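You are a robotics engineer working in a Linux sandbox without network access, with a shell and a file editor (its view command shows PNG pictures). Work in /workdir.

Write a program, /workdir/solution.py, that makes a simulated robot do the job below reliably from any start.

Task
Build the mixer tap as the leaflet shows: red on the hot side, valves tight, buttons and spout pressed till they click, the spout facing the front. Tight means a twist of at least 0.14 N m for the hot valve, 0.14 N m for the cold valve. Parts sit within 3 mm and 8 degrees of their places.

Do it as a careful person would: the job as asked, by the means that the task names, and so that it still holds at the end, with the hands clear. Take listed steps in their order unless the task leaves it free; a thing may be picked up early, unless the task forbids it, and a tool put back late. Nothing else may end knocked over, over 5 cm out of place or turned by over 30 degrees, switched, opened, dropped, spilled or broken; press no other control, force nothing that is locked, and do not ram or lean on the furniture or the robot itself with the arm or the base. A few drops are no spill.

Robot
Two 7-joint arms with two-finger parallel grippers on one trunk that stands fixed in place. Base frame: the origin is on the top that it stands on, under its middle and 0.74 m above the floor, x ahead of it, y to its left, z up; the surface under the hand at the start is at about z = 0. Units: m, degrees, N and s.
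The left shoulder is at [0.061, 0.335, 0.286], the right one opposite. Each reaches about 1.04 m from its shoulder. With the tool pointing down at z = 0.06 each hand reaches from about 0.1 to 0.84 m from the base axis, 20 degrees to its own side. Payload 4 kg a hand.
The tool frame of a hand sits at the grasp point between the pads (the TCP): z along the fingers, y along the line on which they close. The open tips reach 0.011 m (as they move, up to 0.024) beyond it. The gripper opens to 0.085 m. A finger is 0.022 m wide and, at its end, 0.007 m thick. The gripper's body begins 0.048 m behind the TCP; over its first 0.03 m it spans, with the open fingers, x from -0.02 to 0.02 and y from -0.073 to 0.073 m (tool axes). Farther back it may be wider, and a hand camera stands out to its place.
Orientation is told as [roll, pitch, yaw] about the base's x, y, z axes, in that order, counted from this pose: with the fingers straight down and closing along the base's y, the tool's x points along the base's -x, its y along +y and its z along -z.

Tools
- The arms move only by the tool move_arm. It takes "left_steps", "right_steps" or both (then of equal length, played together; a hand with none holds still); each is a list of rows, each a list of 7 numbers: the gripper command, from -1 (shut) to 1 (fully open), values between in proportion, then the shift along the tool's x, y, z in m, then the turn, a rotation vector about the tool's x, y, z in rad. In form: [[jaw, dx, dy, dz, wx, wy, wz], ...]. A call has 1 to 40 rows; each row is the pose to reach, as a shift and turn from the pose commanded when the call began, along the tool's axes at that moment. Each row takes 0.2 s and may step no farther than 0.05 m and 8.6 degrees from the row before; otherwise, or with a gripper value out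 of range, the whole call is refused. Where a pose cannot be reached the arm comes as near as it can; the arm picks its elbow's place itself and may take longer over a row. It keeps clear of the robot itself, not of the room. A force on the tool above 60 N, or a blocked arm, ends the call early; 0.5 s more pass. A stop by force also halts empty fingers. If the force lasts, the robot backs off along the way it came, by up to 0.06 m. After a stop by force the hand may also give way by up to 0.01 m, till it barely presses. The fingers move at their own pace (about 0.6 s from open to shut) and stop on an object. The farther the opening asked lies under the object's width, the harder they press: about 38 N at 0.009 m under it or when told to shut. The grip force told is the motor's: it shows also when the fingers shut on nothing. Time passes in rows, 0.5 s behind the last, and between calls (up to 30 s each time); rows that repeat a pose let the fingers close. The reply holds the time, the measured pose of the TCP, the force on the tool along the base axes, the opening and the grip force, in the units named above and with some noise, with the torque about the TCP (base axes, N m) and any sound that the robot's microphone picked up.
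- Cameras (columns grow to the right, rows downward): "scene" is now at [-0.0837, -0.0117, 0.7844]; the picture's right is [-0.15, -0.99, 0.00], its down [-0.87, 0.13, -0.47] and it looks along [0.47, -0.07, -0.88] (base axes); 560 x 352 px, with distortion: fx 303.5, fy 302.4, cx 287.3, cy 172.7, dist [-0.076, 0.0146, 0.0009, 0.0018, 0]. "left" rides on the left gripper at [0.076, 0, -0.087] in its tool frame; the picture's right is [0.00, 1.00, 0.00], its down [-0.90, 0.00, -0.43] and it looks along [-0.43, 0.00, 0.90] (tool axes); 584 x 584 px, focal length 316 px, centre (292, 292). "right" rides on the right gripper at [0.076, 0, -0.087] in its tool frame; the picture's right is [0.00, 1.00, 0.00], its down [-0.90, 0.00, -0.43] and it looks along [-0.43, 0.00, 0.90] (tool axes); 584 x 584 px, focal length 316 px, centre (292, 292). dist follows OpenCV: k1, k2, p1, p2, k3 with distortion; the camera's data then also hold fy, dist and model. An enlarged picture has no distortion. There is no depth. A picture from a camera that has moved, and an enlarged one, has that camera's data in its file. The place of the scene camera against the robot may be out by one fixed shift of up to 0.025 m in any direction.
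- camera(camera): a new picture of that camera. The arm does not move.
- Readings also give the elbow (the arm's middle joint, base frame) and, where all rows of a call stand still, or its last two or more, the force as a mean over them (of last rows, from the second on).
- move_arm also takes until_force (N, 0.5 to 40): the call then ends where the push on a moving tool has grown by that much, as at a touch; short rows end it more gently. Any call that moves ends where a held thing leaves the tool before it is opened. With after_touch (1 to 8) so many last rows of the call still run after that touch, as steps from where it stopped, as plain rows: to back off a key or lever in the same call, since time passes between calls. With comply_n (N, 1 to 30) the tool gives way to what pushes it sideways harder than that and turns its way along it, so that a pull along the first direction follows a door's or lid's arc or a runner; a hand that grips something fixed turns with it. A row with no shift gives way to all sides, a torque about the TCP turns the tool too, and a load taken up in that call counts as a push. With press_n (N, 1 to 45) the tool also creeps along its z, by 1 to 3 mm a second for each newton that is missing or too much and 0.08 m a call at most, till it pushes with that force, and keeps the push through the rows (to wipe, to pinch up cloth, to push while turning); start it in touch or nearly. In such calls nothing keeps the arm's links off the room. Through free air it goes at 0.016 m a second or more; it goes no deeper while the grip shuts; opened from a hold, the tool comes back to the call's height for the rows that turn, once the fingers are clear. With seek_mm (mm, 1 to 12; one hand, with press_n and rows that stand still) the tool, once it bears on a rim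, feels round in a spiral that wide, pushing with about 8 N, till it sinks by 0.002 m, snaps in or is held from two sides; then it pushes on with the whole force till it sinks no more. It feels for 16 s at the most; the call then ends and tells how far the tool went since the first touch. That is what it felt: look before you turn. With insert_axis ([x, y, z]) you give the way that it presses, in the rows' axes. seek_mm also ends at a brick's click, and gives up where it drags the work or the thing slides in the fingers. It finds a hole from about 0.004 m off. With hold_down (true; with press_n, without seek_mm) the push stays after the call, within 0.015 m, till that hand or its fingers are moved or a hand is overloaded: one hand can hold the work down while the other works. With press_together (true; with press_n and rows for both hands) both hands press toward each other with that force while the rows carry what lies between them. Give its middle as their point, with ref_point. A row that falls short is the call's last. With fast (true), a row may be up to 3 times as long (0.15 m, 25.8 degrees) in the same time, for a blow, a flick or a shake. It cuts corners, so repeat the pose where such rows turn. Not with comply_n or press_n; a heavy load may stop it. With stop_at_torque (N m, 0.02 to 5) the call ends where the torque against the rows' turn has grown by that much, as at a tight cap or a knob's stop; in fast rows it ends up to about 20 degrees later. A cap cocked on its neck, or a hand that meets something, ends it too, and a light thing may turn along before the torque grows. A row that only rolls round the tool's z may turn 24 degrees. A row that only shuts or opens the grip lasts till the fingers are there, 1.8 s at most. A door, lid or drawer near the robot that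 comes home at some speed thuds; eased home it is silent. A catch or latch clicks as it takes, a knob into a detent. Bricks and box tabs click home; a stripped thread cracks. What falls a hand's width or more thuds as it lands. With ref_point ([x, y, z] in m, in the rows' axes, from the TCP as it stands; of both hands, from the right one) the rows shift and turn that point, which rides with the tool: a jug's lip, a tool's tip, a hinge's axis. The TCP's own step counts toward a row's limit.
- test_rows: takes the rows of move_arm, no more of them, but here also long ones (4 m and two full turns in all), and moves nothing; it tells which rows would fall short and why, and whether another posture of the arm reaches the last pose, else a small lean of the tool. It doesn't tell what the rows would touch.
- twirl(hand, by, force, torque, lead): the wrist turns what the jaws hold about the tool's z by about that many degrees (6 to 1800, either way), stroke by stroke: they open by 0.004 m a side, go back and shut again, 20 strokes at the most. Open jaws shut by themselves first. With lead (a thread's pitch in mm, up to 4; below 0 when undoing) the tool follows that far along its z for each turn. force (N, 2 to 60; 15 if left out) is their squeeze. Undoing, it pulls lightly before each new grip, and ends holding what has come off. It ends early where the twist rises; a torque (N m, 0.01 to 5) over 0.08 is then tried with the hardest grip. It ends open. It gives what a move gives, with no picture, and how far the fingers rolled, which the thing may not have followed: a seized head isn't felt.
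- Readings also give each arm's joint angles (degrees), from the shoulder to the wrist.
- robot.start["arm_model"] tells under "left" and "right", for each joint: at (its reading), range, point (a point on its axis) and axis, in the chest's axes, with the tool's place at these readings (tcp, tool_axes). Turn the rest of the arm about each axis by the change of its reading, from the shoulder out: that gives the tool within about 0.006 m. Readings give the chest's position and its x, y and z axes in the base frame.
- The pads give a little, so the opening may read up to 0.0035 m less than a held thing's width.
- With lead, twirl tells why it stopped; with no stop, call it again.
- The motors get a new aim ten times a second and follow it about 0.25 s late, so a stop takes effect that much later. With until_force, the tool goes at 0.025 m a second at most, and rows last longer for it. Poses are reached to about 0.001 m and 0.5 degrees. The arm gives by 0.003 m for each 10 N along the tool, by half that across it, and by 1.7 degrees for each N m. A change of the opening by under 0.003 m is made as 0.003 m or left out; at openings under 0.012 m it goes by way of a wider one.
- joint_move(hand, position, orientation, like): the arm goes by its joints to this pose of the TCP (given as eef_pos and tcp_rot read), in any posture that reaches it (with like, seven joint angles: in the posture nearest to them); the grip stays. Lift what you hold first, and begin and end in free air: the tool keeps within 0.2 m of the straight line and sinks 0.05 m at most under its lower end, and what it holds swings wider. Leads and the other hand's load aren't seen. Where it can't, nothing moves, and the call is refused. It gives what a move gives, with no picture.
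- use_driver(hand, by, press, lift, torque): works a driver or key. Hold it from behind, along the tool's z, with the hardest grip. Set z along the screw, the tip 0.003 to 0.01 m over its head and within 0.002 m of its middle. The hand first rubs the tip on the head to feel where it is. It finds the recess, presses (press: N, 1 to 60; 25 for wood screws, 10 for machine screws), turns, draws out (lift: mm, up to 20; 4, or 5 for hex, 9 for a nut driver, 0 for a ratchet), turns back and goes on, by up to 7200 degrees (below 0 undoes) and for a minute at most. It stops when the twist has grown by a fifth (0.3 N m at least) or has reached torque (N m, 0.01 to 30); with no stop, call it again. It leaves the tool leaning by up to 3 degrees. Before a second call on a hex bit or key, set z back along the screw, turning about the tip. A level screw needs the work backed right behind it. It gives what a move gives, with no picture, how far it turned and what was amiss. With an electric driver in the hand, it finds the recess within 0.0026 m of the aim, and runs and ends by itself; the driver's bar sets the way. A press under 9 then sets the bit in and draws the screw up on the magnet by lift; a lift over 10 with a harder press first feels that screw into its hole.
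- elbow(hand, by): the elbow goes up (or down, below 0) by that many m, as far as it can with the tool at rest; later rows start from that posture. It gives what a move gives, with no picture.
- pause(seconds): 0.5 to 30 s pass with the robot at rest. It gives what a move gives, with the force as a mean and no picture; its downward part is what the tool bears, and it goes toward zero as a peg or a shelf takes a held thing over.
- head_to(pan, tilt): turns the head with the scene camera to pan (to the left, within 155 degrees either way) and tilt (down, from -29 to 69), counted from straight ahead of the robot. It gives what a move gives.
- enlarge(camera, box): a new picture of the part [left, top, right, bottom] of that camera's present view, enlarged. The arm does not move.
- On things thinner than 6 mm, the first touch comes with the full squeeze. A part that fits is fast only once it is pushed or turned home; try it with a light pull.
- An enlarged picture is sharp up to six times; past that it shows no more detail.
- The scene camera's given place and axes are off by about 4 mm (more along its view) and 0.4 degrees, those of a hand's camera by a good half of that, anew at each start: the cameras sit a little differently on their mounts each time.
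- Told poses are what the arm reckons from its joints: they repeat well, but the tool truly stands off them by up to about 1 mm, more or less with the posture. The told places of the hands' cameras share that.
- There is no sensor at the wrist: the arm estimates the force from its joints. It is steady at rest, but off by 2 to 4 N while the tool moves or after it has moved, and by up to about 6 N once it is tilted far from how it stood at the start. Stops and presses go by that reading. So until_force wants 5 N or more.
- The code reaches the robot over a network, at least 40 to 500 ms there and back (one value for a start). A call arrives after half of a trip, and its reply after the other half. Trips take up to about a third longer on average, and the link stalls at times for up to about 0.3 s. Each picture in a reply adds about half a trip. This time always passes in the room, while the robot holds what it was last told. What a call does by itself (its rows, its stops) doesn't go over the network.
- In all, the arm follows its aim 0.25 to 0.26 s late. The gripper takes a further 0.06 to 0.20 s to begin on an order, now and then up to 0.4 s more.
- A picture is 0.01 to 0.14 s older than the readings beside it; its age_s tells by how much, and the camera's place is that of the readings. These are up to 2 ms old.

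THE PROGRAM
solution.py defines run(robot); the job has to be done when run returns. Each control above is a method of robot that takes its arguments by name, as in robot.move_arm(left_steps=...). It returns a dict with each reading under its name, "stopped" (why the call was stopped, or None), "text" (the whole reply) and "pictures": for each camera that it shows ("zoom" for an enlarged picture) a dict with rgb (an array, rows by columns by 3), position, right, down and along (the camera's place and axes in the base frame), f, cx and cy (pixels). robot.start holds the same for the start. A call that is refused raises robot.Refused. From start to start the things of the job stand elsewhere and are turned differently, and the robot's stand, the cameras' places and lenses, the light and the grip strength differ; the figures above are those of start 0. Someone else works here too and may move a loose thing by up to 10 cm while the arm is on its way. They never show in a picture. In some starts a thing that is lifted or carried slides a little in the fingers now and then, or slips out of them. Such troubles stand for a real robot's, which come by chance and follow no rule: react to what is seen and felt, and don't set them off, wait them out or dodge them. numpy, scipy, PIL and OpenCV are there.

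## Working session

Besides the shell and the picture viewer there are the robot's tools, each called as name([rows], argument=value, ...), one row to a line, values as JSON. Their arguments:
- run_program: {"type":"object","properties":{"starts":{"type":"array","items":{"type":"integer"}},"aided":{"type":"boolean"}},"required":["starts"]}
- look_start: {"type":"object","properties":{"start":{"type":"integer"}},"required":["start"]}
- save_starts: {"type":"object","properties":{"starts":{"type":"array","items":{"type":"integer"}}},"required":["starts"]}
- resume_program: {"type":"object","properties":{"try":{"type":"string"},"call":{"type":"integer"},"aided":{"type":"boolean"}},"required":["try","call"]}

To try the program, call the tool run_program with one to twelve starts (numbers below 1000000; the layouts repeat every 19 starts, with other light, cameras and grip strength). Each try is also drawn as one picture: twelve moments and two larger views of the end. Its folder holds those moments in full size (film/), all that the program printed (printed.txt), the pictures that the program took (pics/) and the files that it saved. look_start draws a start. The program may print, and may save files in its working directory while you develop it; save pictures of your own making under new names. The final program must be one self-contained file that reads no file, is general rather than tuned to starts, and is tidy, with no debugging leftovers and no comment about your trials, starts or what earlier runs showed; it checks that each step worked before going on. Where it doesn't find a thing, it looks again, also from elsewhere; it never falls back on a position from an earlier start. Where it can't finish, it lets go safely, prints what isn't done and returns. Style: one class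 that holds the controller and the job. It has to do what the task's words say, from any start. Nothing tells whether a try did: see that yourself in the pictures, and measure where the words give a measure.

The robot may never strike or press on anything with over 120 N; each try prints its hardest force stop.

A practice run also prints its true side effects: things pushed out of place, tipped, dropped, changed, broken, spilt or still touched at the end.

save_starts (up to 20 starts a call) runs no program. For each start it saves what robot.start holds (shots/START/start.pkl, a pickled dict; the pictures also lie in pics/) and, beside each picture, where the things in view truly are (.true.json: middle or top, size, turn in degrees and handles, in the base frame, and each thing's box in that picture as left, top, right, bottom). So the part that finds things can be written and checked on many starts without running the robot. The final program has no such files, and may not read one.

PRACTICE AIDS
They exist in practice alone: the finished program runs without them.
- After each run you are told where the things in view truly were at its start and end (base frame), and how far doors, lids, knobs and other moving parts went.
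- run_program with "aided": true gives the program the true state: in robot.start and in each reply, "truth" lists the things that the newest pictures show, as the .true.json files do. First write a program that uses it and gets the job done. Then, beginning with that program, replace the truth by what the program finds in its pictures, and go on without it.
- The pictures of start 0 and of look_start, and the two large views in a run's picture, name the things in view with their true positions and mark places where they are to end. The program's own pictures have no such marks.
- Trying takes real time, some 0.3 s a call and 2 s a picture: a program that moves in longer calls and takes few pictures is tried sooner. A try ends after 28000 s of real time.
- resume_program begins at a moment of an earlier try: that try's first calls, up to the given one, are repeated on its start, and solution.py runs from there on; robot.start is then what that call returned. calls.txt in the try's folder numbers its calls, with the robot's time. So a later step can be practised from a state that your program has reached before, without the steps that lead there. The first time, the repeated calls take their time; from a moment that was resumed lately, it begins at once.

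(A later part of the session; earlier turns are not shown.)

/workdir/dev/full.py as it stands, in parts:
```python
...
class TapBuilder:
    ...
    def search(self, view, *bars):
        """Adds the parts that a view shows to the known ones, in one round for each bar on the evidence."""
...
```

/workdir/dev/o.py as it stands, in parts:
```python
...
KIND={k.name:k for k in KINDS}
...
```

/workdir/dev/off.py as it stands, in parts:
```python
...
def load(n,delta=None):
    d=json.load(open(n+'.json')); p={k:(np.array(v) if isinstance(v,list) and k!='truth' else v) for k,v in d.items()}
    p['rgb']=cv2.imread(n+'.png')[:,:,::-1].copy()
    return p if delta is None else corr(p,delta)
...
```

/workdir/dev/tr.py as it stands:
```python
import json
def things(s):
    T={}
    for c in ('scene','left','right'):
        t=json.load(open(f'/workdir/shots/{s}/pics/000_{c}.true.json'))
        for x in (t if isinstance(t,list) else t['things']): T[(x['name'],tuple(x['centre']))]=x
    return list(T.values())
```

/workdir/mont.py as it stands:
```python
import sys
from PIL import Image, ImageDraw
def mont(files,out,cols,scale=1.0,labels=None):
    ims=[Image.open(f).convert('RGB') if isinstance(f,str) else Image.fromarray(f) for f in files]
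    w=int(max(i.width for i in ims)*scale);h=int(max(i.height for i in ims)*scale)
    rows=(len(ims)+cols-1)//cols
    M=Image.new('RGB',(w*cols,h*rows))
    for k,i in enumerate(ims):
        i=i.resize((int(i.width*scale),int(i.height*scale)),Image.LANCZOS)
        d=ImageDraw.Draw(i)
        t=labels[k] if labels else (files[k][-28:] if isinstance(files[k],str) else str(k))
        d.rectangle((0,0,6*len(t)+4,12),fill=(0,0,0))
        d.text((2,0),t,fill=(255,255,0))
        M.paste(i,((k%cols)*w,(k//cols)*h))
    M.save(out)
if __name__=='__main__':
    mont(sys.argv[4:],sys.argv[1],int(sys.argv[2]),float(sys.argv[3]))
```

run_program(starts=[19,20,24,25,26,27,28,30,31,35,36,37], aided=true)

```text
start 19: the program ran to its end; ended at 1072 s after 470 calls; force stops 0; side effects: none; picture: runs/021_start19/film.png
truly, at the start (base frame, m): fibre washer middle [0.24, 0.175, 0.023], turned -90.0 degrees; valve cover middle [0.336, 0.346, 0.031], turned -148.0 degrees; cross handle middle [0.454, 0.337, 0.016], turned -164.0 degrees; fibre washer middle [0.24, -0.195, 0.023], turned -90.0 degrees; valve cover middle [0.222, -0.347, 0.036], turned 136.0 degrees; cross handle middle [0.309, -0.346, 0.021], turned -36.0 degrees; spout ring middle [0.434, -0.128, 0.019], turned -75.0 degrees; hot valve middle [0.315, 0.175, 0.046], turned -90.0 degrees; hot button middle [0.405, 0.219, 0.018], turned 5.0 degrees; cold valve middle [0.315, -0.195, 0.046], turned -90.0 degrees; cold button middle [0.405, -0.27, 0.018], turned -90.0 degrees; spout middle [0.4, 0.037, 0.03], turned 20.0 degrees; tap leaflet middle [0.6, -0.028, 0.133], turned -90.0 degrees; tap parts board middle [0.325, -0.01, 0.014], turned -90.0 degrees; tap body middle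 [0.265, -0.01, 0.045], turned -90.0 degrees
truly, at the end (base frame, m): valve cover middle [0.265, 0.066, 0.072], turned 111.0 degrees; cross handle middle [0.264, 0.066, 0.104], turned -180.0 degrees; valve cover middle [0.265, -0.085, 0.072], turned -164.0 degrees; cross handle middle [0.265, -0.086, 0.104], turned 0.0 degrees; spout ring middle [0.265, -0.009, 0.055], turned -30.0 degrees; hot button middle [0.265, 0.066, 0.12], turned -40.0 degrees; cold button middle [0.265, -0.086, 0.12], turned -44.0 degrees; spout middle [0.222, -0.011, 0.151], turned -88.0 degrees
cold valve: it slipped out of the fingers
cold valve: it slipped out of the fingers
The tap is built.
[1072.3 c470 cpu67] end

start 20: the program ran to its end; ended at 875 s after 425 calls; force stops 0; side effects: none; picture: runs/021_start20/film.png
truly, at the start (base frame, m): fibre washer middle [0.24, 0.175, 0.023], turned -90.0 degrees; valve cover middle [0.469, 0.357, 0.023], turned 137.0 degrees; cross handle middle [0.301, 0.279, 0.021], turned 164.0 degrees; fibre washer middle [0.24, -0.195, 0.023], turned -90.0 degrees; valve cover middle [0.167, -0.276, 0.024], turned 105.0 degrees; cross handle middle [0.263, -0.31, 0.021], turned -106.0 degrees; spout ring middle [0.38, -0.115, 0.019], turned 22.0 degrees; hot valve middle [0.315, 0.175, 0.046], turned -90.0 degrees; hot button middle [0.405, 0.25, 0.018], turned -90.0 degrees; cold valve middle [0.315, -0.195, 0.046], turned -90.0 degrees; cold button middle [0.388, -0.282, 0.018], turned -65.0 degrees; spout middle [0.4, 0.037, 0.03], turned 20.0 degrees; tap leaflet middle [0.596, -0.077, 0.133], turned -91.0 degrees; tap parts board middle [0.325, -0.01, 0.014], turned -90.0 degrees; tap body middle [0.265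, -0.01, 0.045], turned -90.0 degrees
truly, at the end (base frame, m): valve cover middle [0.266, 0.065, 0.072], turned 57.0 degrees; cross handle middle [0.265, 0.065, 0.104], turned 180.0 degrees; valve cover middle [0.266, -0.085, 0.072], turned -179.0 degrees; cross handle middle [0.265, -0.086, 0.104], turned 0.0 degrees; spout ring middle [0.265, -0.011, 0.055], turned 67.0 degrees; hot valve middle [0.265, 0.066, 0.088], turned -150.0 degrees; hot button middle [0.265, 0.066, 0.12], turned -150.0 degrees; cold button middle [0.265, -0.086, 0.12], turned -50.0 degrees; spout middle [0.222, -0.01, 0.151], turned -89.0 degrees; tap leaflet middle [0.596, -0.077, 0.133], turned -91.0 degrees
ring: the fingers did not close on it
The tap is built.
[ 874.4 c425 cpu39] end

start 24: the program ran to its end; ended at 854 s after 419 calls; force stops 0; side effects: none; picture: runs/021_start24/film.png
truly, at the start (base frame, m): fibre washer middle [0.29, 0.225, 0.023], turned -90.0 degrees; valve cover middle [0.295, 0.315, 0.036], turned -90.0 degrees; cross handle middle [0.361, 0.373, 0.021], turned 4.0 degrees; fibre washer middle [0.29, -0.145, 0.023], turned -90.0 degrees; valve cover middle [0.286, -0.271, 0.036], turned 150.0 degrees; cross handle middle [0.399, -0.224, 0.021], turned -80.0 degrees; spout ring middle [0.412, -0.087, 0.019], turned -81.0 degrees; hot valve middle [0.365, 0.225, 0.046], turned -90.0 degrees; hot button middle [0.455, 0.3, 0.018], turned -90.0 degrees; cold valve middle [0.365, -0.145, 0.046], turned -90.0 degrees; cold button middle [0.455, -0.22, 0.018], turned -90.0 degrees; spout middle [0.45, 0.087, 0.03], turned 20.0 degrees; tap body middle [0.315, 0.04, 0.045], turned -90.0 degrees; tap leaflet middle [0.641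, 0.032, 0.133], turned -87.0 degrees; tap parts board middle [0.375, 0.04, 0.014], turned -90.0 degrees
truly, at the end (base frame, m): fibre washer middle [0.316, 0.116, 0.068], turned -90.0 degrees; valve cover middle [0.316, 0.117, 0.072], turned -90.0 degrees; cross handle middle [0.316, 0.116, 0.104], turned -90.0 degrees; fibre washer middle [0.316, -0.035, 0.068], turned -90.0 degrees; valve cover middle [0.316, -0.035, 0.072], turned 149.0 degrees; cross handle middle [0.315, -0.035, 0.104], turned -90.0 degrees; spout ring middle [0.315, 0.04, 0.055], turned -52.0 degrees; hot valve middle [0.316, 0.116, 0.088], turned -149.0 degrees; hot button middle [0.316, 0.116, 0.12], turned -120.0 degrees; cold valve middle [0.315, -0.036, 0.088], turned -90.0 degrees; cold button middle [0.315, -0.036, 0.12], turned -75.0 degrees; spout middle [0.272, 0.04, 0.151], turned -90.0 degrees
cold handle: the fingers met something
The tap is built.
[ 853.7 c419 cpu43] end

start 25: the program ran to its end; ended at 829 s after 420 calls; force stops 0; side effects: none; picture: runs/021_start25/film.png
truly, at the start (base frame, m): fibre washer middle [0.29, 0.225, 0.023], turned -90.0 degrees; valve cover middle [0.295, 0.315, 0.036], turned -90.0 degrees; cross handle middle [0.375, 0.315, 0.021], turned -110.0 degrees; fibre washer middle [0.29, -0.145, 0.023], turned -90.0 degrees; valve cover middle [0.251, -0.322, 0.029], turned 96.0 degrees; cross handle middle [0.4, -0.28, 0.021], turned 137.0 degrees; spout ring middle [0.477, -0.058, 0.019], turned 142.0 degrees; hot valve middle [0.365, 0.225, 0.046], turned -90.0 degrees; hot button middle [0.463, 0.266, 0.018], turned -35.0 degrees; cold valve middle [0.365, -0.145, 0.046], turned -90.0 degrees;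 cold button middle [0.446, -0.199, 0.018], turned -146.0 degrees; spout middle [0.45, 0.087, 0.03], turned 20.0 degrees; tap leaflet middle [0.628, 0.036, 0.133], turned -91.0 degrees; tap body middle [0.315, 0.04, 0.045], turned -90.0 degrees; tap parts board middle [0.375, 0.04, 0.014], turned -90.0 degrees
truly, at the end (base frame, m): fibre washer middle [0.315, 0.115, 0.068], turned -90.0 degrees; valve cover middle [0.316, 0.116, 0.072], turned -90.0 degrees; cross handle middle [0.316, 0.116, 0.104], turned -180.0 degrees; valve cover middle [0.315, -0.036, 0.072], turned 138.0 degrees; cross handle middle [0.315, -0.036, 0.104], turned -180.0 degrees; spout ring middle [0.314, 0.04, 0.055], turned 157.0 degrees; hot valve middle [0.315, 0.116, 0.088], turned -150.0 degrees; hot button middle [0.315, 0.116, 0.12], turned -65.0 degrees; cold button middle [0.315, -0.036, 0.12], turned -132.0 degrees; spout middle [0.272, 0.04, 0.151], turned -90.0 degrees
The tap is built.
[ 828.7 c420 cpu38] end

start 26: the program ran to its end; ended at 857 s after 429 calls; force stops 0; side effects: none; picture: runs/021_start26/film.png
truly, at the start (base frame, m): fibre washer middle [0.29, 0.275, 0.023], turned -90.0 degrees; valve cover middle [0.295, 0.365, 0.036], turned -90.0 degrees; cross handle middle [0.372, 0.384, 0.021], turned -56.0 degrees; fibre washer middle [0.29, -0.095, 0.023], turned -90.0 degrees; valve cover middle [0.219, -0.224, 0.033], turned 42.0 degrees; cross handle middle [0.363, -0.218, 0.021], turned 171.0 degrees; spout ring middle [0.435, -0.087, 0.019], turned 178.0 degrees; hot valve middle [0.365, 0.275, 0.046], turned -90.0 degrees; hot button middle [0.469, 0.31, 0.018], turned 39.0 degrees; cold valve middle [0.365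, -0.095, 0.046], turned -90.0 degrees; cold button middle [0.46, -0.141, 0.018], turned 90.0 degrees; spout middle [0.45, 0.137, 0.03], turned 20.0 degrees; tap leaflet middle [0.63, 0.16, 0.133], turned -92.0 degrees; tap body middle [0.315, 0.09, 0.045], turned -90.0 degrees; tap parts board middle [0.375, 0.09, 0.014], turned -90.0 degrees
truly, at the end (base frame, m): fibre washer middle [0.315, 0.166, 0.068], turned -90.0 degrees; valve cover middle [0.315, 0.166, 0.072], turned -103.0 degrees; cross handle middle [0.315, 0.166, 0.104], turned -90.0 degrees; fibre washer middle [0.315, 0.013, 0.068], turned -90.0 degrees; valve cover middle [0.315, 0.014, 0.072], turned -41.0 degrees; cross handle middle [0.314, 0.014, 0.104], turned -179.0 degrees; spout ring middle [0.315, 0.09, 0.055], turned -139.0 degrees; hot valve middle [0.315, 0.166, 0.088], turned -152.0 degrees; hot button middle [0.315, 0.166, 0.12], turned 9.0 degrees; cold valve middle [0.315, 0.014, 0.088], turned -108.0 degrees; cold button middle [0.315, 0.014, 0.12], turned 89.0 degrees; spout middle [0.272, 0.089, 0.151], turned -90.0 degrees; tap leaflet middle [0.63, 0.16, 0.133], turned -92.0 degrees; tap body middle [0.315, 0.09, 0.045], turned -90.0 degrees; tap parts board middle [0.375, 0.09, 0.014], turned -90.0 degrees
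hot cover: it is not where it was expected
cold button: it is not where it was expected
The tap is built.
[ 856.5 c429 cpu52] end

start 27: the program ran to its end; ended at 817 s after 392 calls; force stops 0; side effects: none; picture: runs/021_start27/film.png
truly, at the start (base frame, m): fibre washer middle [0.29, 0.275, 0.023], turned -90.0 degrees; valve cover middle [0.362, 0.367, 0.036], turned -51.0 degrees; cross handle middle [0.472, 0.426, 0.021], turned -80.0 degrees; fibre washer middle [0.29, -0.095, 0.023], turned -90.0 degrees; valve cover middle [0.298, -0.17, 0.036], turned -177.0 degrees; cross handle middle [0.471, -0.242, 0.021], turned 64.0 degrees; spout ring middle [0.468, -0.025, 0.019], turned 83.0 degrees; hot valve middle [0.365, 0.275, 0.046], turned -90.0 degrees; hot button middle [0.453, 0.328, 0.018], turned -98.0 degrees; cold valve middle [0.365, -0.095, 0.046], turned -90.0 degrees; cold button middle [0.463, -0.143, 0.018], turned 33.0 degrees; spout middle [0.45, 0.137, 0.03], turned 20.0 degrees; tap leaflet middle [0.631, 0.117, 0.133], turned -91.0 degrees; tap body middle [0.315, 0.09, 0.045], turned -90.0 degrees; tap parts board middle [0.375, 0.09, 0.014], turned -90.0 degrees
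truly, at the end (base frame, m): fibre washer middle [0.316, 0.166, 0.068], turned -90.0 degrees; valve cover middle [0.316, 0.165, 0.072], turned -111.0 degrees; cross handle middle [0.316, 0.165, 0.104], turned -90.0 degrees; valve cover middle [0.315, 0.014, 0.072], turned 168.0 degrees; cross handle middle [0.316, 0.014, 0.104], turned 90.0 degrees; spout ring middle [0.315, 0.089, 0.055], turned 111.0 degrees; hot valve middle [0.315, 0.166, 0.088], turned -149.0 degrees; hot button middle [0.315, 0.166, 0.12], turned -98.0 degrees; cold button middle [0.315, 0.014, 0.12], turned 78.0 degrees; spout middle [0.272, 0.09, 0.151], turned -90.0 degrees; tap body middle [0.315, 0.09, 0.045], turned -90.0 degrees; tap leaflet middle [0.631, 0.117, 0.133], turned -91.0 degrees; tap parts board middle [0.375, 0.09, 0.014], turned -90.0 degrees
The tap is built.
[ 817.3 c392 cpu34] end

start 28: the program ran to its end; ended at 807 s after 408 calls; force stops 0; side effects: none; picture: runs/021_start28/film.png
truly, at the start (base frame, m): fibre washer middle [0.29, 0.125, 0.023], turned -90.0 degrees; valve cover middle [0.295, 0.215, 0.036], turned -90.0 degrees; cross handle middle [0.392, 0.242, 0.021], turned 82.0 degrees; fibre washer middle [0.29, -0.245, 0.023], turned -90.0 degrees; valve cover middle [0.298, -0.382, 0.036], turned -7.0 degrees; cross handle middle [0.408, -0.394, 0.021], turned -33.0 degrees; spout ring middle [0.502, -0.221, 0.019], turned -13.0 degrees; hot valve middle [0.365, 0.125, 0.046], turned -90.0 degrees; hot button middle [0.46, 0.193, 0.018], turned 125.0 degrees; cold valve middle [0.365, -0.245, 0.046], turned -90.0 degrees; cold button middle [0.474, -0.297, 0.018], turned -72.0 degrees; spout middle [0.45, -0.013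, 0.03], turned 20.0 degrees; tap leaflet middle [0.64, -0.06, 0.133], turned -90.0 degrees; tap parts board middle [0.375, -0.06, 0.014], turned -90.0 degrees; tap body middle [0.315, -0.06, 0.045], turned -90.0 degrees
truly, at the end (base frame, m): valve cover middle [0.316, 0.016, 0.072], turned -120.0 degrees; cross handle middle [0.316, 0.016, 0.104], turned 90.0 degrees; valve cover middle [0.314, -0.136, 0.072], turned 24.0 degrees; cross handle middle [0.314, -0.136, 0.104], turned 1.0 degrees; spout ring middle [0.316, -0.06, 0.055], turned 17.0 degrees; hot valve middle [0.315, 0.016, 0.088], turned -89.0 degrees; hot button middle [0.315, 0.016, 0.12], turned 94.0 degrees; cold valve middle [0.315, -0.136, 0.088], turned -90.0 degrees; cold button middle [0.315, -0.136, 0.12], turned -72.0 degrees; spout middle [0.272, -0.061, 0.151], turned -89.0 degrees
The tap is built.
[ 807.3 c407 cpu44] end

start 30: the program ran to its end; ended at 846 s after 443 calls; force stops 0; side effects: none; picture: runs/021_start30/film.png
truly, at the start (base frame, m): fibre washer middle [0.29, 0.225, 0.023], turned -90.0 degrees; valve cover middle [0.349, 0.289, 0.036], turned 93.0 degrees; cross handle middle [0.457, 0.375, 0.021], turned -90.0 degrees; fibre washer middle [0.29, -0.145, 0.023], turned -90.0 degrees; valve cover middle [0.254, -0.261, 0.036], turned 52.0 degrees; cross handle middle [0.41, -0.298, 0.021], turned -174.0 degrees; spout ring middle [0.474, -0.064, 0.019], turned -81.0 degrees; hot valve middle [0.365, 0.225, 0.046], turned -90.0 degrees; hot button middle [0.449, 0.266, 0.018], turned -44.0 degrees; cold valve middle [0.365, -0.145, 0.046], turned -90.0 degrees; cold button middle [0.457, -0.197, 0.018], turned -169.0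 degrees; spout middle [0.45, 0.087, 0.03], turned 20.0 degrees; tap leaflet middle [0.625, 0.082, 0.133], turned -89.0 degrees; tap body middle [0.315, 0.04, 0.045], turned -90.0 degrees; tap parts board middle [0.375, 0.04, 0.014], turned -90.0 degrees
truly, at the end (base frame, m): fibre washer middle [0.316, 0.115, 0.068], turned -90.0 degrees; valve cover middle [0.315, 0.116, 0.072], turned 48.0 degrees; cross handle middle [0.315, 0.115, 0.104], turned -90.0 degrees; fibre washer middle [0.315, -0.036, 0.068], turned -75.0 degrees; valve cover middle [0.316, -0.036, 0.072], turned 52.0 degrees; cross handle middle [0.316, -0.036, 0.104], turned -90.0 degrees; spout ring middle [0.315, 0.04, 0.055], turned -66.0 degrees; hot valve middle [0.315, 0.116, 0.088], turned -150.0 degrees; hot button middle [0.315, 0.116, 0.12], turned -73.0 degrees; cold valve middle [0.315, -0.036, 0.088], turned -89.0 degrees; cold button middle [0.315, -0.036, 0.12], turned -144.0 degrees; spout middle [0.272, 0.04, 0.151], turned -89.0 degrees
cold button: it is not where it was expected
The tap is built.
[ 846.2 c443 cpu70] end

start 31: the program ran to its end; ended at 955 s after 421 calls; force stops 0; side effects: none; picture: runs/021_start31/film.png
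truly, at the start (base frame, m): fibre washer middle [0.24, 0.125, 0.023], turned -90.0 degrees; valve cover middle [0.283, 0.209, 0.036], turned -176.0 degrees; cross handle middle [0.395, 0.267, 0.021], turned 45.0 degrees; fibre washer middle [0.24, -0.245, 0.023], turned -90.0 degrees; valve cover middle [0.174, -0.311, 0.03], turned -25.0 degrees; cross handle middle [0.42, -0.389, 0.021], turned -94.0 degrees; spout ring middle [0.446, -0.234, 0.019], turned -175.0 degrees; hot valve middle [0.315, 0.125, 0.046], turned -90.0 degrees; hot button middle [0.398, 0.18, 0.018], turned 100.0 degrees; cold valve middle [0.315, -0.245, 0.046], turned -90.0 degrees; cold button middle [0.405, -0.32, 0.018], turned -90.0 degrees; spout middle [0.4, -0.013, 0.03], turned 20.0 degrees; tap leaflet middle [0.6, -0.044, 0.133], turned -91.0 degrees; tap parts board middle [0.325, -0.06, 0.014], turned -90.0 degrees; tap body middle [0.265, -0.06, 0.045], turned -90.0 degrees
truly, at the end (base frame, m): fibre washer middle [0.264, 0.016, 0.068], turned -75.0 degrees; valve cover middle [0.265, 0.016, 0.072], turned 154.0 degrees; cross handle middle [0.265, 0.016, 0.104], turned 0.0 degrees; fibre washer middle [0.265, -0.137, 0.068], turned -120.0 degrees; valve cover middle [0.265, -0.137, 0.072], turned -48.0 degrees; cross handle middle [0.265, -0.137, 0.104], turned 0.0 degrees; spout ring middle [0.264, -0.061, 0.055], turned -146.0 degrees; hot valve middle [0.265, 0.016, 0.088], turned -90.0 degrees; hot button middle [0.265, 0.016, 0.12], turned 70.0 degrees; cold valve middle [0.265, -0.136, 0.088], turned -90.0 degrees; cold button middle [0.265, -0.136, 0.12], turned -45.0 degrees; spout middle [0.222, -0.06, 0.151], turned -90.0 degrees
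The tap is built.
[ 954.7 c420 cpu36] end

start 35: the program ran to its end; ended at 584 s after 225 calls; force stops 0; side effects: none; picture: runs/021_start35/film.png
truly, at the start (base frame, m): fibre washer middle [0.24, 0.175, 0.023], turned -90.0 degrees; valve cover middle [0.512, 0.307, 0.023], turned -96.0 degrees; cross handle middle [0.312, 0.292, 0.021], turned -45.0 degrees; fibre washer middle [0.24, -0.195, 0.023], turned -90.0 degrees; valve cover middle [0.142, -0.298, 0.023], turned -83.0 degrees; cross handle middle [0.325, -0.285, 0.021], turned -70.0 degrees; spout ring middle [0.352, -0.133, 0.019], turned 180.0 degrees; hot valve middle [0.315, 0.175, 0.046], turned -90.0 degrees; hot button middle [0.405, 0.25, 0.018], turned -90.0 degrees; cold valve middle [0.315, -0.195, 0.046], turned -90.0 degrees; cold button middle [0.405, -0.27, 0.018], turned -90.0 degrees; spout middle [0.4, 0.037, 0.03], turned 20.0 degrees; tap leaflet middle [0.585, -0.058, 0.133], turned -93.0 degrees; tap parts board middle [0.325, -0.01, 0.014], turned -90.0 degrees; tap body middle [0.265, -0.01, 0.045], turned -90.0 degrees
truly, at the end (base frame, m): valve cover middle [0.264, 0.067, 0.072], turned 93.0 degrees; cross handle middle [0.312, 0.292, 0.021], turned -45.0 degrees; fibre washer middle [0.265, -0.086, 0.068], turned -90.0 degrees; valve cover middle [0.142, -0.298, 0.023], turned -83.0 degrees; cross handle middle [0.325, -0.285, 0.021], turned -70.0 degrees; spout ring middle [0.352, -0.133, 0.019], turned 179.0 degrees; hot valve middle [0.264, 0.066, 0.088], turned -150.0 degrees; hot button middle [0.405, 0.25, 0.018], turned -90.0 degrees; cold valve middle [0.264, -0.086, 0.088], turned -38.0 degrees; cold button middle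 [0.405, -0.27, 0.018], turned -90.0 degrees; spout middle [0.4, 0.037, 0.03], turned 19.0 degrees; bathroom door middle [-0.35, 0.669, 0.259], turned to 0.0 degrees (shut 0.0, open 100.0)
truly, parts that move: bathroom door turns from 0 (shut) to 100 (open) degrees: 0 at the start, 0 to 0 on the way, 0 at the end
finding the bench: stopped (right hand): the arm was blocked (upper arm on something outside); the commanded pose is now the measured one
finding the bench: the arm did not get there (stopped in row 3 (right hand): the arm was blocked (upper arm on something outside); the commanded pose is now the measured one)
cold cover: it is not where it was expected
cold cover: there is no free way for the arm
cold cover: there is no free way for the arm
cold cover: there is no free way for the arm
cold cover: there is no free way for the arm
cold cover: there is no free way for the arm
cold cover: there is no free way for the arm
cold cover: there is no free way for the arm
cold cover: there is no free way for the arm
cold cover: there is no free way for the arm
cold cover: there is no free way for the arm
cold cover: there is no free way for the arm
cold cover: there is no free way for the arm
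cold cover: there is no free way for the arm
clearing the hands: there is no free way for the arm
clearing the hands: there is no free way for the arm
clearing the hands: there is no free way for the arm
clearing the hands: there is no free way for the arm
Not done: cold cover, cold handle, hot handle, hot button, cold button, ring, spout.
[ 583.5 c222 cpu53] end

start 36: the program ran to its end; ended at 925 s after 407 calls; force stops 0; side effects: none; picture: runs/021_start36/film.png
truly, at the start (base frame, m): fibre washer middle [0.29, 0.225, 0.023], turned -90.0 degrees; valve cover middle [0.493, 0.392, 0.03], turned 141.0 degrees; cross handle middle [0.311, 0.354, 0.021], turned 150.0 degrees; fibre washer middle [0.29, -0.145, 0.023], turned -90.0 degrees; valve cover middle [0.199, -0.165, 0.024], turned -20.0 degrees; cross handle middle [0.379, -0.312, 0.015], turned -73.0 degrees; spout ring middle [0.472, -0.151, 0.019], turned 8.0 degrees; hot valve middle [0.365, 0.225, 0.046], turned -90.0 degrees; hot button middle [0.442, 0.268, 0.018], turned -106.0 degrees; cold valve middle [0.365, -0.145, 0.046], turned -90.0 degrees; cold button middle [0.435, -0.221, 0.018], turned 82.0 degrees; spout middle [0.45, 0.087, 0.03], turned 20.0 degrees; tap leaflet middle [0.628, 0.092, 0.133], turned -87.0 degrees; tap body middle [0.315, 0.04, 0.045], turned -90.0 degrees; tap parts board middle [0.375, 0.04, 0.014], turned -90.0 degrees
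truly, at the end (base frame, m): fibre washer middle [0.315, 0.115, 0.068], turned -106.0 degrees; valve cover middle [0.315, -0.036, 0.072], turned 88.0 degrees; cross handle middle [0.315, 0.115, 0.104], turned 90.0 degrees; fibre washer middle [0.315, -0.036, 0.068], turned -73.0 degrees; valve cover middle [0.315, 0.115, 0.072], turned -65.0 degrees; cross handle middle [0.315, -0.036, 0.104], turned 0.0 degrees; spout ring middle [0.315, 0.04, 0.055], turned 38.0 degrees; hot valve middle [0.315, 0.116, 0.088], turned -152.0 degrees; hot button middle [0.315, 0.116, 0.12], turned -121.0 degrees; cold valve middle [0.315, -0.036, 0.088], turned -89.0 degrees; cold button middle [0.315, -0.036, 0.12], turned 126.0 degrees; spout middle [0.272, 0.04, 0.151], turned -90.0 degrees
The tap is built.
[ 925.1 c407 cpu39] end

start 37: the program ran to its end; ended at 920 s after 435 calls; force stops 0; side effects: none; picture: runs/021_start37/film.png
truly, at the start (base frame, m): fibre washer middle [0.24, 0.175, 0.023], turned -90.0 degrees; valve cover middle [0.321, 0.299, 0.036], turned 25.0 degrees; cross handle middle [0.423, 0.314, 0.021], turned 70.0 degrees; fibre washer middle [0.24, -0.195, 0.023], turned -90.0 degrees; valve cover middle [0.237, -0.369, 0.03], turned 23.0 degrees; cross handle middle [0.385, -0.36, 0.016], turned 8.0 degrees; spout ring middle [0.421, -0.141, 0.019], turned 100.0 degrees; hot valve middle [0.315, 0.175, 0.046], turned -90.0 degrees; hot button middle [0.405, 0.25, 0.018], turned -90.0 degrees; cold valve middle [0.315, -0.195, 0.046], turned -90.0 degrees; cold button middle [0.405, -0.27, 0.018], turned -90.0 degrees; spout middle [0.4, 0.037, 0.03], turned 20.0 degrees; tap leaflet middle [0.591, -0.096,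 0.133], turned -87.0 degrees; tap parts board middle [0.325, -0.01, 0.014], turned -90.0 degrees; tap body middle [0.265, -0.01, 0.045], turned -90.0 degrees
truly, at the end (base frame, m): fibre washer middle [0.264, 0.066, 0.068], turned -105.0 degrees; valve cover middle [0.265, 0.065, 0.072], turned -5.0 degrees; cross handle middle [0.264, 0.066, 0.104], turned 0.0 degrees; fibre washer middle [0.265, -0.086, 0.068], turned -75.0 degrees; valve cover middle [0.265, -0.085, 0.072], turned 97.0 degrees; cross handle middle [0.264, -0.086, 0.104], turned -179.0 degrees; spout ring middle [0.265, -0.009, 0.055], turned 137.0 degrees; hot valve middle [0.265, 0.066, 0.088], turned -89.0 degrees; hot button middle [0.265, 0.066, 0.12], turned -121.0 degrees; cold valve middle [0.265, -0.086, 0.088], turned -29.0 degrees; cold button middle [0.265, -0.086, 0.12], turned -90.0 degrees; spout middle [0.222, -0.011, 0.151], turned -89.0 degrees; tap leaflet middle [0.591, -0.096, 0.133], turned -87.0 degrees
spout: the fingers met something
The tap is built.
[ 920.2 c434 cpu42] end
```

```bash
cd /workdir; head -24 runs/021_start35/log.txt | cut -c1-230; echo; grep -n -A12 "== cold cover" runs/021_start35/log.txt | head -30 | cut -c1-200; for s in 26 35; do echo; sed -n '/== cold valve/,/done cold valve/p' runs/021_start$s/log.txt | tail -16| cut -c1-200; done
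```

```text
[  14.7 c3 cpu1]     stopped joint_move stopped (right hand): the arm was blocked (upper arm on something outside); the commanded 
finding the bench: stopped (right hand): the arm was blocked (upper arm on something outside); the commanded pose is now the measured one
[  14.7 c3 cpu1] dump 9 swing < swing < travel < reach < park < find_bench < find_bench < get_bearings < attempt
[  16.6 c4 cpu1]     stopped move_arm stopped in row 3 (right hand): the arm was blocked (upper arm on something outside); the c
finding the bench: the arm did not get there (stopped in row 3 (right hand): the arm was blocked (upper arm on something outside); the commanded pose is now the measured one)
[  16.6 c4 cpu1] dump 8 slide < travel < reach < park < find_bench < find_bench < get_bearings < attempt
[  20.3 c10 cpu2] bench [265.5 -17.5   9.8] t0.2 h0 leaflet [224. -42.   0.] t0.0 h-3 seen [0.66, 0.71]
[  45.6 c23 cpu2] calibrated right [265.1 -10.7   0.1] t0.0 h-0 mount [-0.8  1.4  5.3 -3.9 -3.9  1.6] drift [ 0.2 -1.2  0.4] hot 1
[  74.2 c36 cpu3] calibrated left [265.9 -10.5   0.2] t0.0 h0 mount [-0.4 -0.2  4.4 -0.8 -2.6 -2.9] drift [ 0.8 -0.9 -0.7] hot 1
[  74.2 c36 cpu3] == hot washer
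[  80.8 c50 cpu14] search
      look#24x1 washer seen 0.90 [240.6 174.1  21. ] t0.0 h0 | err [ 0.6 -0.9  0. ] true tilt 0 yaw -90.0
        feel  [ 0.4 -0.8  0.1] 0.2
        feel  [-0.1  0.1 -0. ] 0.3
        feel  [ 0.7 -0.1 -0.3] 0.3
[ 110.8 c57 cpu15] grasped washer left lean -10 cost 40.0 opening 0.0329 tool [244.  171.2  44. ] t10.0 h135
        feel  [-0.9  0.7 -0.1] 0.0
      hold#25 moved 1.3 seen [0.73, 0.69, 0.72, 0.73, 0.5] d [-0.1 -0.4 -0.7] tilt 2.0 spin -0.0 | err [ 0.4 -0.1 -0. ] true tilt 2 yaw -90.0
      hold#26 moved 0.5 seen [0.68, 0.64, 0.68, 0.68, 0.56] d [ 0.2 -0.3  0.3] tilt 0.2 spin -0.0 | err [ 0.9 -0.4 -0.5] true tilt 0 yaw -120.0
      place#27 [0.87] [ 0.1 -0.4]
      gap 73.3 [-8.  33.6] [1.2, -0.4, -1.9]
        feel  [ 0.3 -0.1  0.7] 0.2
      hold#28 moved 0.4 seen [0.67, 0.48, 0.35, 0.52, 0.67] d [-0.2  0.2 -0.3] tilt 0.1 spin 0.0 | err [ 1.1  0.2 -0. ] true tilt 1 yaw -120.0
        feel  [ 0.3  0.7 -0.1] 0.5

135:[ 540.8 c205 cpu22] == cold cover
136-      look#57x1 cover seen 0.14 [ 23.1 531.   31.8] t93.7 h10 | err [-217.8  468.1  -41.7] true tilt 0 yaw 93.0
137-      look#58x1 cover seen 0.21 [ 37.  591.2  44. ] t174.8 h-173 | err [-227.1  526.3  -51.4] true tilt 0 yaw 93.0
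138-      look#59x1 cover seen 0.18 [ 24.6 576.   24. ] t0.0 h0 | err [-239.4  509.   -24.5] true tilt 0 yaw 93.0
139-cold cover: it is not where it was expected
140-[ 583.5 c222 cpu24] dump 7 locate < locate < take < fetch < install < install < attempt
141:[ 583.5 c222 cpu24] == cold cover
142-cold cover: there is no free way for the arm
143-[ 583.5 c222 cpu27] dump 9 travel < reach < park < survey < part_for < fetch < install < install < attempt
144:[ 583.5 c222 cpu27] == cold cover
145-cold cover: there is no free way for the arm
146-[ 583.5 c222 cpu28] dump 9 travel < reach < park < survey < part_for < fetch < install < install < attempt
147:[ 583.5 c222 cpu28] == cold cover
148-cold cover: there is no free way for the arm
149-[ 583.5 c222 cpu30] dump 9 travel < reach < park < survey < part_for < fetch < install < install < attempt
150:[ 583.5 c222 cpu30] == cold cover
151-cold cover: there is no free way for the arm
152-[ 583.5 c222 cpu32] dump 9 travel < reach < park < survey < part_for < fetch < install < install < attempt
153:[ 583.5 c222 cpu32] == cold cover
154-cold cover: there is no free way for the arm
155-[ 583.5 c222 cpu34] dump 9 travel < reach < park < survey < part_for < fetch < install < install < attempt
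156:[ 583.5 c222 cpu34] == cold cover
157-cold cover: there is no free way for the arm
158-[ 583.5 c222 cpu35] dump 9 travel < reach < park < survey < part_for < fetch < install < install < attempt
159:[ 583.5 c222 cpu35] == cold cover
160-cold cover: there is no free way for the arm
161-[ 583.5 c222 cpu37] dump 9 travel < reach < park < survey < part_for < fetch < install < install < attempt
162:[ 583.5 c222 cpu37] == cold cover
163-cold cover: there is no free way for the arm
164-[ 583.5 c222 cpu39] dump 9 travel < reach < park < survey < part_for < fetch < install < install < attempt

      gap 80.2 [-16.7 -30.8] [0.7, -1.0, -0.7]
        feel  [ 0.1 -0.2 -0.1] 0.1
      hold#34 moved 0.9 seen [0.75, 0.32, 0.42, 0.75, 0.41] d [ 0.2 -0.9 -0.1] tilt 0.1 spin 0.0 | err [-1.3  0.5  0.2] true tilt 1 yaw -90.0
        feel  [-0.1  0.4  0.4] 0.4
        feel  [-0.4  0.2 -0.4] 0.4
        feel TOUCH [-0.4  0.9  8.7] 0.3
      gap 0.2 [-0.3  1.1] [-0.8, 3.4, -2.6]
[ 243.9 c107 cpu21]     fingers rolled: 940.0
[ 269.3 c108 cpu21]     fingers rolled: 143.0
[ 269.3 c108 cpu21]     stopped twirl the twist at the wrist rose to the torque asked for
[ 275.7 c111 cpu21]     stopped move_arm stopped in row 6 (right hand): the torque grew by the amount asked; the commanded pose is 
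[ 275.7 c111 cpu21]      {'stop_at_torque': 0.3} went [-0.1  0.1  0. ] 6.0 [-0.12, -0.08, -0.18]
[ 282.2 c115 cpu21]     stopped move_arm stopped in row 3 (right hand): the torque grew by the amount asked; the commanded pose is 
[ 282.2 c115 cpu21]      {'stop_at_torque': 0.3} went [-0.1  0.   0. ] 1.2 [-0.25, -0.2, -0.17]
      look#35x1 valve seen 0.78 [314.4  13.6  55.8] t0.0 h45 | err [-0.6 -0.4 -0.6] true tilt 0 yaw -108.0
[ 284.9 c118 cpu21]    done cold valve [ 0.6  0.1 -0.6] t0.0 h45

      gap 80.1 [-17. -31.] [-0.9, -0.1, -0.7]
        feel  [ 0.3 -0.3  0.4] 0.3
      hold#40 moved 0.4 seen [0.74, 0.42, 0.43, 0.38, 0.73] d [ 0.1 -0.3 -0.1] tilt 0.4 spin -0.0 | err [ 0.  -0.9 -0.3] true tilt 1 yaw -37.0
        feel  [ 0.3  0.2 -0.1] 0.6
        feel  [-0.   0.3  0.1] 0.3
        feel TOUCH [-0.1 -0.1  8.2] 0.4
      gap -0.3 [-0.3  0.1] [-1.2, -0.9, 1.0]
[ 267.8 c116 cpu18]     fingers rolled: 960.0
[ 292.8 c117 cpu18]     fingers rolled: 96.0
[ 292.8 c117 cpu18]     stopped twirl the twist at the wrist rose to the torque asked for
[ 298.6 c120 cpu18]     stopped move_arm stopped in row 3 (right hand): the torque grew by the amount asked; the commanded pose is 
[ 298.6 c120 cpu18]      {'stop_at_torque': 0.3} went [-0.2 -0.1  0. ] 1.9 [0.25, -0.06, -0.27]
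[ 305.7 c124 cpu18]     stopped move_arm stopped in row 3 (right hand): the torque grew by the amount asked; the commanded pose is 
[ 305.7 c124 cpu18]      {'stop_at_torque': 0.3} went [-0.1  0.   0. ] 3.2 [0.31, -0.03, 0.05]
      look#41x1 valve seen 0.75 [264.3 -87.2  55.6] t0.0 h60 | err [-0.7 -1.2 -0.8] true tilt 0 yaw -38.0
[ 308.8 c127 cpu18]    done cold valve [-0.7 -0.3 -1. ] t0.0 h60
```

View /workdir/runs/021_start35/film.png

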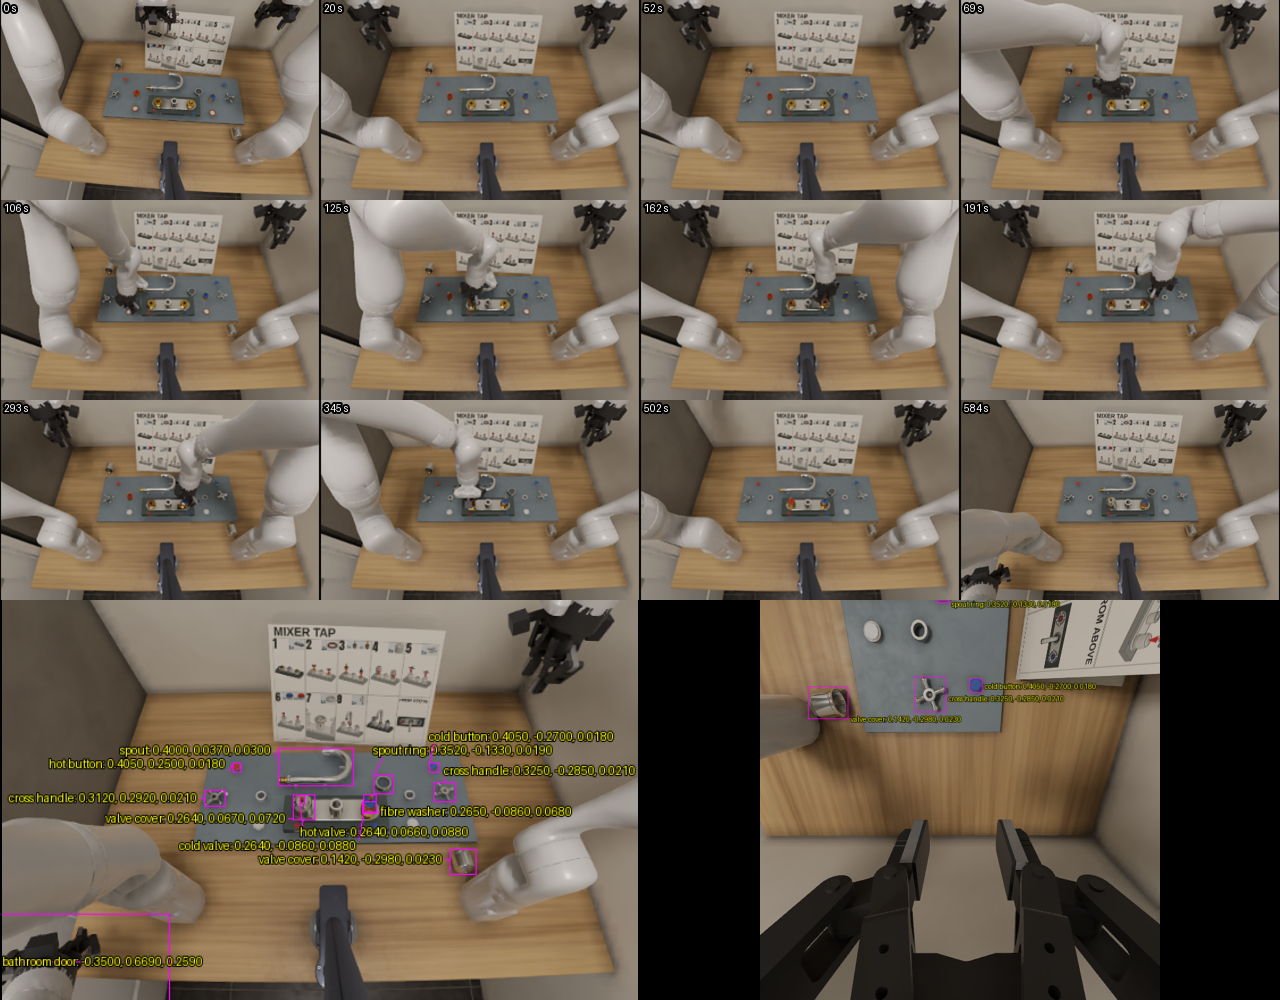

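```bash
cd /workdir && export OPENBLAS_NUM_THREADS=1 && python3 - <<'E'
import re,glob
for f in sorted(glob.glob('runs/02[01]_start*/log.txt')):
    L=open(f).read().splitlines(); row=[]
    for i,l in enumerate(L):
        if 'done' in l and 'valve' in l and l.startswith('['):
            j=max(k for k in range(i) if '==' in L[k]); B=L[j:i]
            h=[x for x in B if 'hold#' in x]; y0=re.search(r'yaw (\S+)',h[-1]).group(1) if h and 'yaw' in h[-1] else '?'
            lk=[x for x in B if 'look#' in x][-1]; y1=re.search(r'yaw (\S+)',lk).group(1)
            ro=[float(x.split()[-1]) for x in B if 'rolled' in x]; nip=[(x.split('] ')[-2].split()[0],x.split(',')[-1][:-1].strip()) for x in B if "'stop_at" in x]
            row.append(f'{y0}->{y1} roll {sum(ro):.0f} {nip}')
    print(f[5:16],' | '.join(row))
E
cat > dev/t1.py <<'E'
exec(open('/workdir/dev/o.py').read())
for c in (3,4):
    class U(pickle.Unpickler):
        def persistent_load(s,p): return KIND.get(p) or globals().get(p)
    d=U(open(f'/workdir/runs/021_start35/state{c}.pkl','rb')).load(); r=d['readings']
    print(c,[(k,r[k]) for k in r if 'right' in k and ('elbow' in k or 'joint' in k or 'eef' in k or 'rot' in k)])
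for s in range(19):
    r=pickle.load(open(f'/workdir/shots/{s}/start.pkl','rb')); print(s,r['left_elbow'],r['right_elbow'],r['right_joint angles'],r['right_eef_pos'])
E
python3 dev/t1.py
```

```text
020_start10 -88.0->-87.0 roll 1055 [("{'stop_at_torque':", '-0.22'), ("{'stop_at_torque':", '-0.35')] | -150.0->-150.0 roll 1065 [("{'stop_at_torque':", '0.11'), ("{'stop_at_torque':", '-0.05')]
020_start13 -90.0->-89.0 roll 1069 [("{'stop_at_torque':", '-0.21'), ("{'stop_at_torque':", '-0.05')] | -150.0->-150.0 roll 1063 [("{'stop_at_torque':", '-0.05'), ("{'stop_at_torque':", '-0.04')]
020_start14 -90.0->-90.0 roll 1069 [("{'stop_at_torque':", '-0.15'), ("{'stop_at_torque':", '0.02')] | -150.0->-150.0 roll 1063 [("{'stop_at_torque':", '-0.04'), ("{'stop_at_torque':", '-0.15')]
020_start15 -90.0->-90.0 roll 1060 [("{'stop_at_torque':", '-0.14'), ("{'stop_at_torque':", '-0.23')] | -150.0->-149.0 roll 1063 [("{'stop_at_torque':", '-0.31'), ("{'stop_at_torque':", '-0.32')]
020_start17 
020_start18 
020_start2/ -90.0->-89.0 roll 1059 [("{'stop_at_torque':", '0.05'), ("{'stop_at_torque':", '-0.28')] | -150.0->-150.0 roll 1075 [("{'stop_at_torque':", '-0.34'), ("{'stop_at_torque':", '-0.24')]
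020_start3/ -90.0->-90.0 roll 1060 [("{'stop_at_torque':", '-0.11'), ("{'stop_at_torque':", '0.02')] | -151.0->-150.0 roll 1063 [("{'stop_at_torque':", '-0.11'), ("{'stop_at_torque':", '-0.22')]
020_start4/ -90.0->-90.0 roll 1056 [("{'stop_at_torque':", '0.2'), ("{'stop_at_torque':", '0.21')] | -90.0->-90.0 roll 1073 [("{'stop_at_torque':", '0.02'), ("{'stop_at_torque':", '-0.03')]
020_start5/ 8.0->9.0 roll 1069 [("{'stop_at_torque':", '-0.17'), ("{'stop_at_torque':", '-0.23')] | -153.0->-153.0 roll 1063 [("{'stop_at_torque':", '-0.08'), ("{'stop_at_torque':", '-0.07')]
020_start6/ 
020_start7/ -90.0->-90.0 roll 1059 [("{'stop_at_torque':", '0.04'), ("{'stop_at_torque':", '-0.06')]
021_start19 -89.0->-88.0 roll 1061 [("{'stop_at_torque':", '-0.13'), ("{'stop_at_torque':", '-0.17')] | -153.0->-153.0 roll 1073 [("{'stop_at_torque':", '0.12'), ("{'stop_at_torque':", '-0.03')]
021_start20 -30.0->-30.0 roll 1055 [("{'stop_at_torque':", '0.03'), ("{'stop_at_torque':", '-0.04')] | -150.0->-150.0 roll 1064 [("{'stop_at_torque':", '-0.11'), ("{'stop_at_torque':", '0.04')]
021_start24 -90.0->-90.0 roll 1069 [("{'stop_at_torque':", '-0.03'), ("{'stop_at_torque':", '-0.1')] | -150.0->-149.0 roll 1063 [("{'stop_at_torque':", '-0.02'), ("{'stop_at_torque':", '-0.08')]
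021_start25 -90.0->-89.0 roll 1069 [("{'stop_at_torque':", '-0.15'), ("{'stop_at_torque':", '-0.33')] | -150.0->-150.0 roll 1063 [("{'stop_at_torque':", '0.03'), ("{'stop_at_torque':", '-0.14')]
021_start26 -90.0->-108.0 roll 1083 [("{'stop_at_torque':", '-0.18'), ("{'stop_at_torque':", '-0.17')] | -152.0->-152.0 roll 1063 [("{'stop_at_torque':", '-0.08'), ("{'stop_at_torque':", '0.03')]
021_start27 -89.0->-89.0 roll 1060 [("{'stop_at_torque':", '-0.18'), ("{'stop_at_torque':", '-0.27')] | -150.0->-149.0 roll 1063 [("{'stop_at_torque':", '-0.11'), ("{'stop_at_torque':", '-0.03')]
021_start28 -90.0->-90.0 roll 1066 [("{'stop_at_torque':", '-0.07'), ("{'stop_at_torque':", '0.07')] | -90.0->-89.0 roll 1063 [("{'stop_at_torque':", '-0.21'), ("{'stop_at_torque':", '-0.24')]
021_start30 -89.0->-89.0 roll 1069 [("{'stop_at_torque':", '0.03'), ("{'stop_at_torque':", '-0.1')] | -150.0->-150.0 roll 1063 [("{'stop_at_torque':", '-0.08'), ("{'stop_at_torque':", '0.0')]
021_start31 -90.0->-90.0 roll 1071 [("{'stop_at_torque':", '-0.16'), ("{'stop_at_torque':", '-0.18')] | -90.0->-90.0 roll 1073 [("{'stop_at_torque':", '-0.16'), ("{'stop_at_torque':", '-0.28')]
021_start35 -37.0->-38.0 roll 1056 [("{'stop_at_torque':", '-0.27'), ("{'stop_at_torque':", '0.05')] | -150.0->-150.0 roll 1065 [("{'stop_at_torque':", '-0.25'), ("{'stop_at_torque':", '-0.14')]
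021_start36 -90.0->-89.0 roll 1069 [("{'stop_at_torque':", '-0.2'), ("{'stop_at_torque':", '-0.36')] | -152.0->-152.0 roll 1063 [("{'stop_at_torque':", '0.09'), ("{'stop_at_torque':", '-0.01')]
021_start37 -30.0->-29.0 roll 1055 [("{'stop_at_torque':", '0.18'), ("{'stop_at_torque':", '0.04')] | -90.0->-89.0 roll 1073 [("{'stop_at_torque':", '-0.06'), ("{'stop_at_torque':", '-0.1')]
3 [('right_eef_pos', [0.3756, -0.3599, 0.3674]), ('right_tcp_rot', [0.4, -1.5, -97.6]), ('right_joint angles', [103.9, -31.4, 69.6, 96.7, 30.8, 95.4, 47.6]), ('right_elbow', [0.1211, -0.5361, 0.6479])]
4 [('right_eef_pos', [0.3769, -0.3617, 0.3676]), ('right_tcp_rot', [1.0, -2.5, -95.0]), ('right_joint angles', [102.1, -28.8, 70.7, 97.0, 29.7, 93.7, 52.8]), ('right_elbow', [0.1113, -0.5209, 0.6572]), ("right joints allow a turn about the tool's z of", [260.0, -150.0])]
0 [0.2931, 0.2731, 0.6307] [0.154, -0.524, 0.647] [113.3, -31.6, 67.4, 101.0, 29.0, 92.1, 132.0] [0.3588, -0.2863, 0.352]
1 [0.1459, 0.298, 0.6971] [0.23, -0.097, 0.592] [-128.0, -42.4, -74.2, 96.7, -40.9, 95.5, -125.7] [0.4176, -0.3475, 0.3092]
2 [0.1347, 0.358, 0.6989] [0.2151, -0.326, 0.6771] [4.0, 22.1, -37.1, 81.0, 13.2, 81.3, 138.9] [0.4449, -0.1166, 0.3218]
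3 [0.2219, 0.4539, 0.654] [0.265, -0.4118, 0.6442] [-19.8, 32.3, -56.7, 85.4, 27.3, 77.1, 141.0] [0.4992, -0.2141, 0.267]
4 [0.2089, 0.2511, 0.671] [0.2289, -0.1009, 0.596] [-128.4, -41.7, -73.3, 97.1, -39.9, 95.6, -124.5] [0.4109, -0.3562, 0.3127]
5 [0.1828, 0.342, 0.6882] [0.2331, -0.4791, 0.6391] [-38.0, 33.7, -81.9, 80.4, 33.5, 93.5, 139.9] [0.4701, -0.273, 0.3526]
6 [0.174, 0.3399, 0.691] [0.2591, -0.44, 0.6401] [-26.6, 33.5, -64.0, 88.6, 30.6, 77.1, 139.5] [0.4897, -0.2361, 0.2638]
7 [0.1971, 0.4551, 0.6642] [0.198, -0.351, 0.683] [-5.7, 19.9, -40.3, 95.0, 13.7, 70.1, 142.4] [0.4294, -0.1653, 0.2678]
8 [0.1599, 0.3402, 0.6939] [0.2629, -0.4059, 0.6459] [-18.4, 31.7, -55.6, 83.4, 26.3, 78.6, 141.6] [0.502, -0.2101, 0.2777]
9 [0.3041, 0.2182, 0.6099] [0.1888, -0.2801, 0.683] [24.7, 18.4, 59.5, 89.7, -15.9, 81.0, -144.0] [0.4439, -0.4576, 0.3236]
10 [0.1381, 0.2999, 0.6978] [0.137, -0.07, 0.6069] [-108.3, -39.4, -62.4, 100.7, -34.6, 98.3, -133.2] [0.3544, -0.2923, 0.3397]
11 [0.271, 0.3791, 0.6471] [0.167, -0.3669, 0.691] [-15.2, 16.3, -48.4, 89.0, 12.2, 80.2, 145.8] [0.4202, -0.1872, 0.3296]
12 [0.2669, 0.2481, 0.6431] [0.1438, -0.568, 0.6218] [107.1, -37.7, 74.0, 101.5, 36.0, 90.4, 143.2] [0.3921, -0.3759, 0.3188]
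13 [0.206, 0.3309, 0.6811] [0.1941, -0.3541, 0.684] [-7.0, 19.4, -43.8, 88.6, 13.7, 77.4, 141.9] [0.4316, -0.1588, 0.3077]
14 [0.1679, 0.3379, 0.6933] [0.2479, -0.4372, 0.6471] [-27.2, 31.7, -67.1, 81.3, 29.0, 85.8, 141.3] [0.4893, -0.2359, 0.3175]
15 [0.1549, 0.347, 0.695] [0.166, -0.364, 0.6921] [-14.1, 15.9, -48.2, 84.3, 11.8, 85.0, 146.0] [0.4218, -0.1828, 0.3567]
16 [0.1341, 0.302, 0.6991] [0.1681, -0.485, 0.662] [121.6, -27.5, 76.2, 94.5, 26.7, 92.3, 134.1] [0.3821, -0.2558, 0.3679]
17 [0.1499, 0.2991, 0.696] [0.233, -0.438, 0.654] [-29.4, 29.8, -67.4, 80.1, 27.3, 87.7, 143.9] [0.4836, -0.2481, 0.335]
18 [0.2191, 0.2479, 0.6669] [0.1631, -0.5028, 0.6551] [118.0, -29.5, 72.3, 97.6, 28.0, 91.8, 132.9] [0.3729, -0.2693, 0.3589]
```

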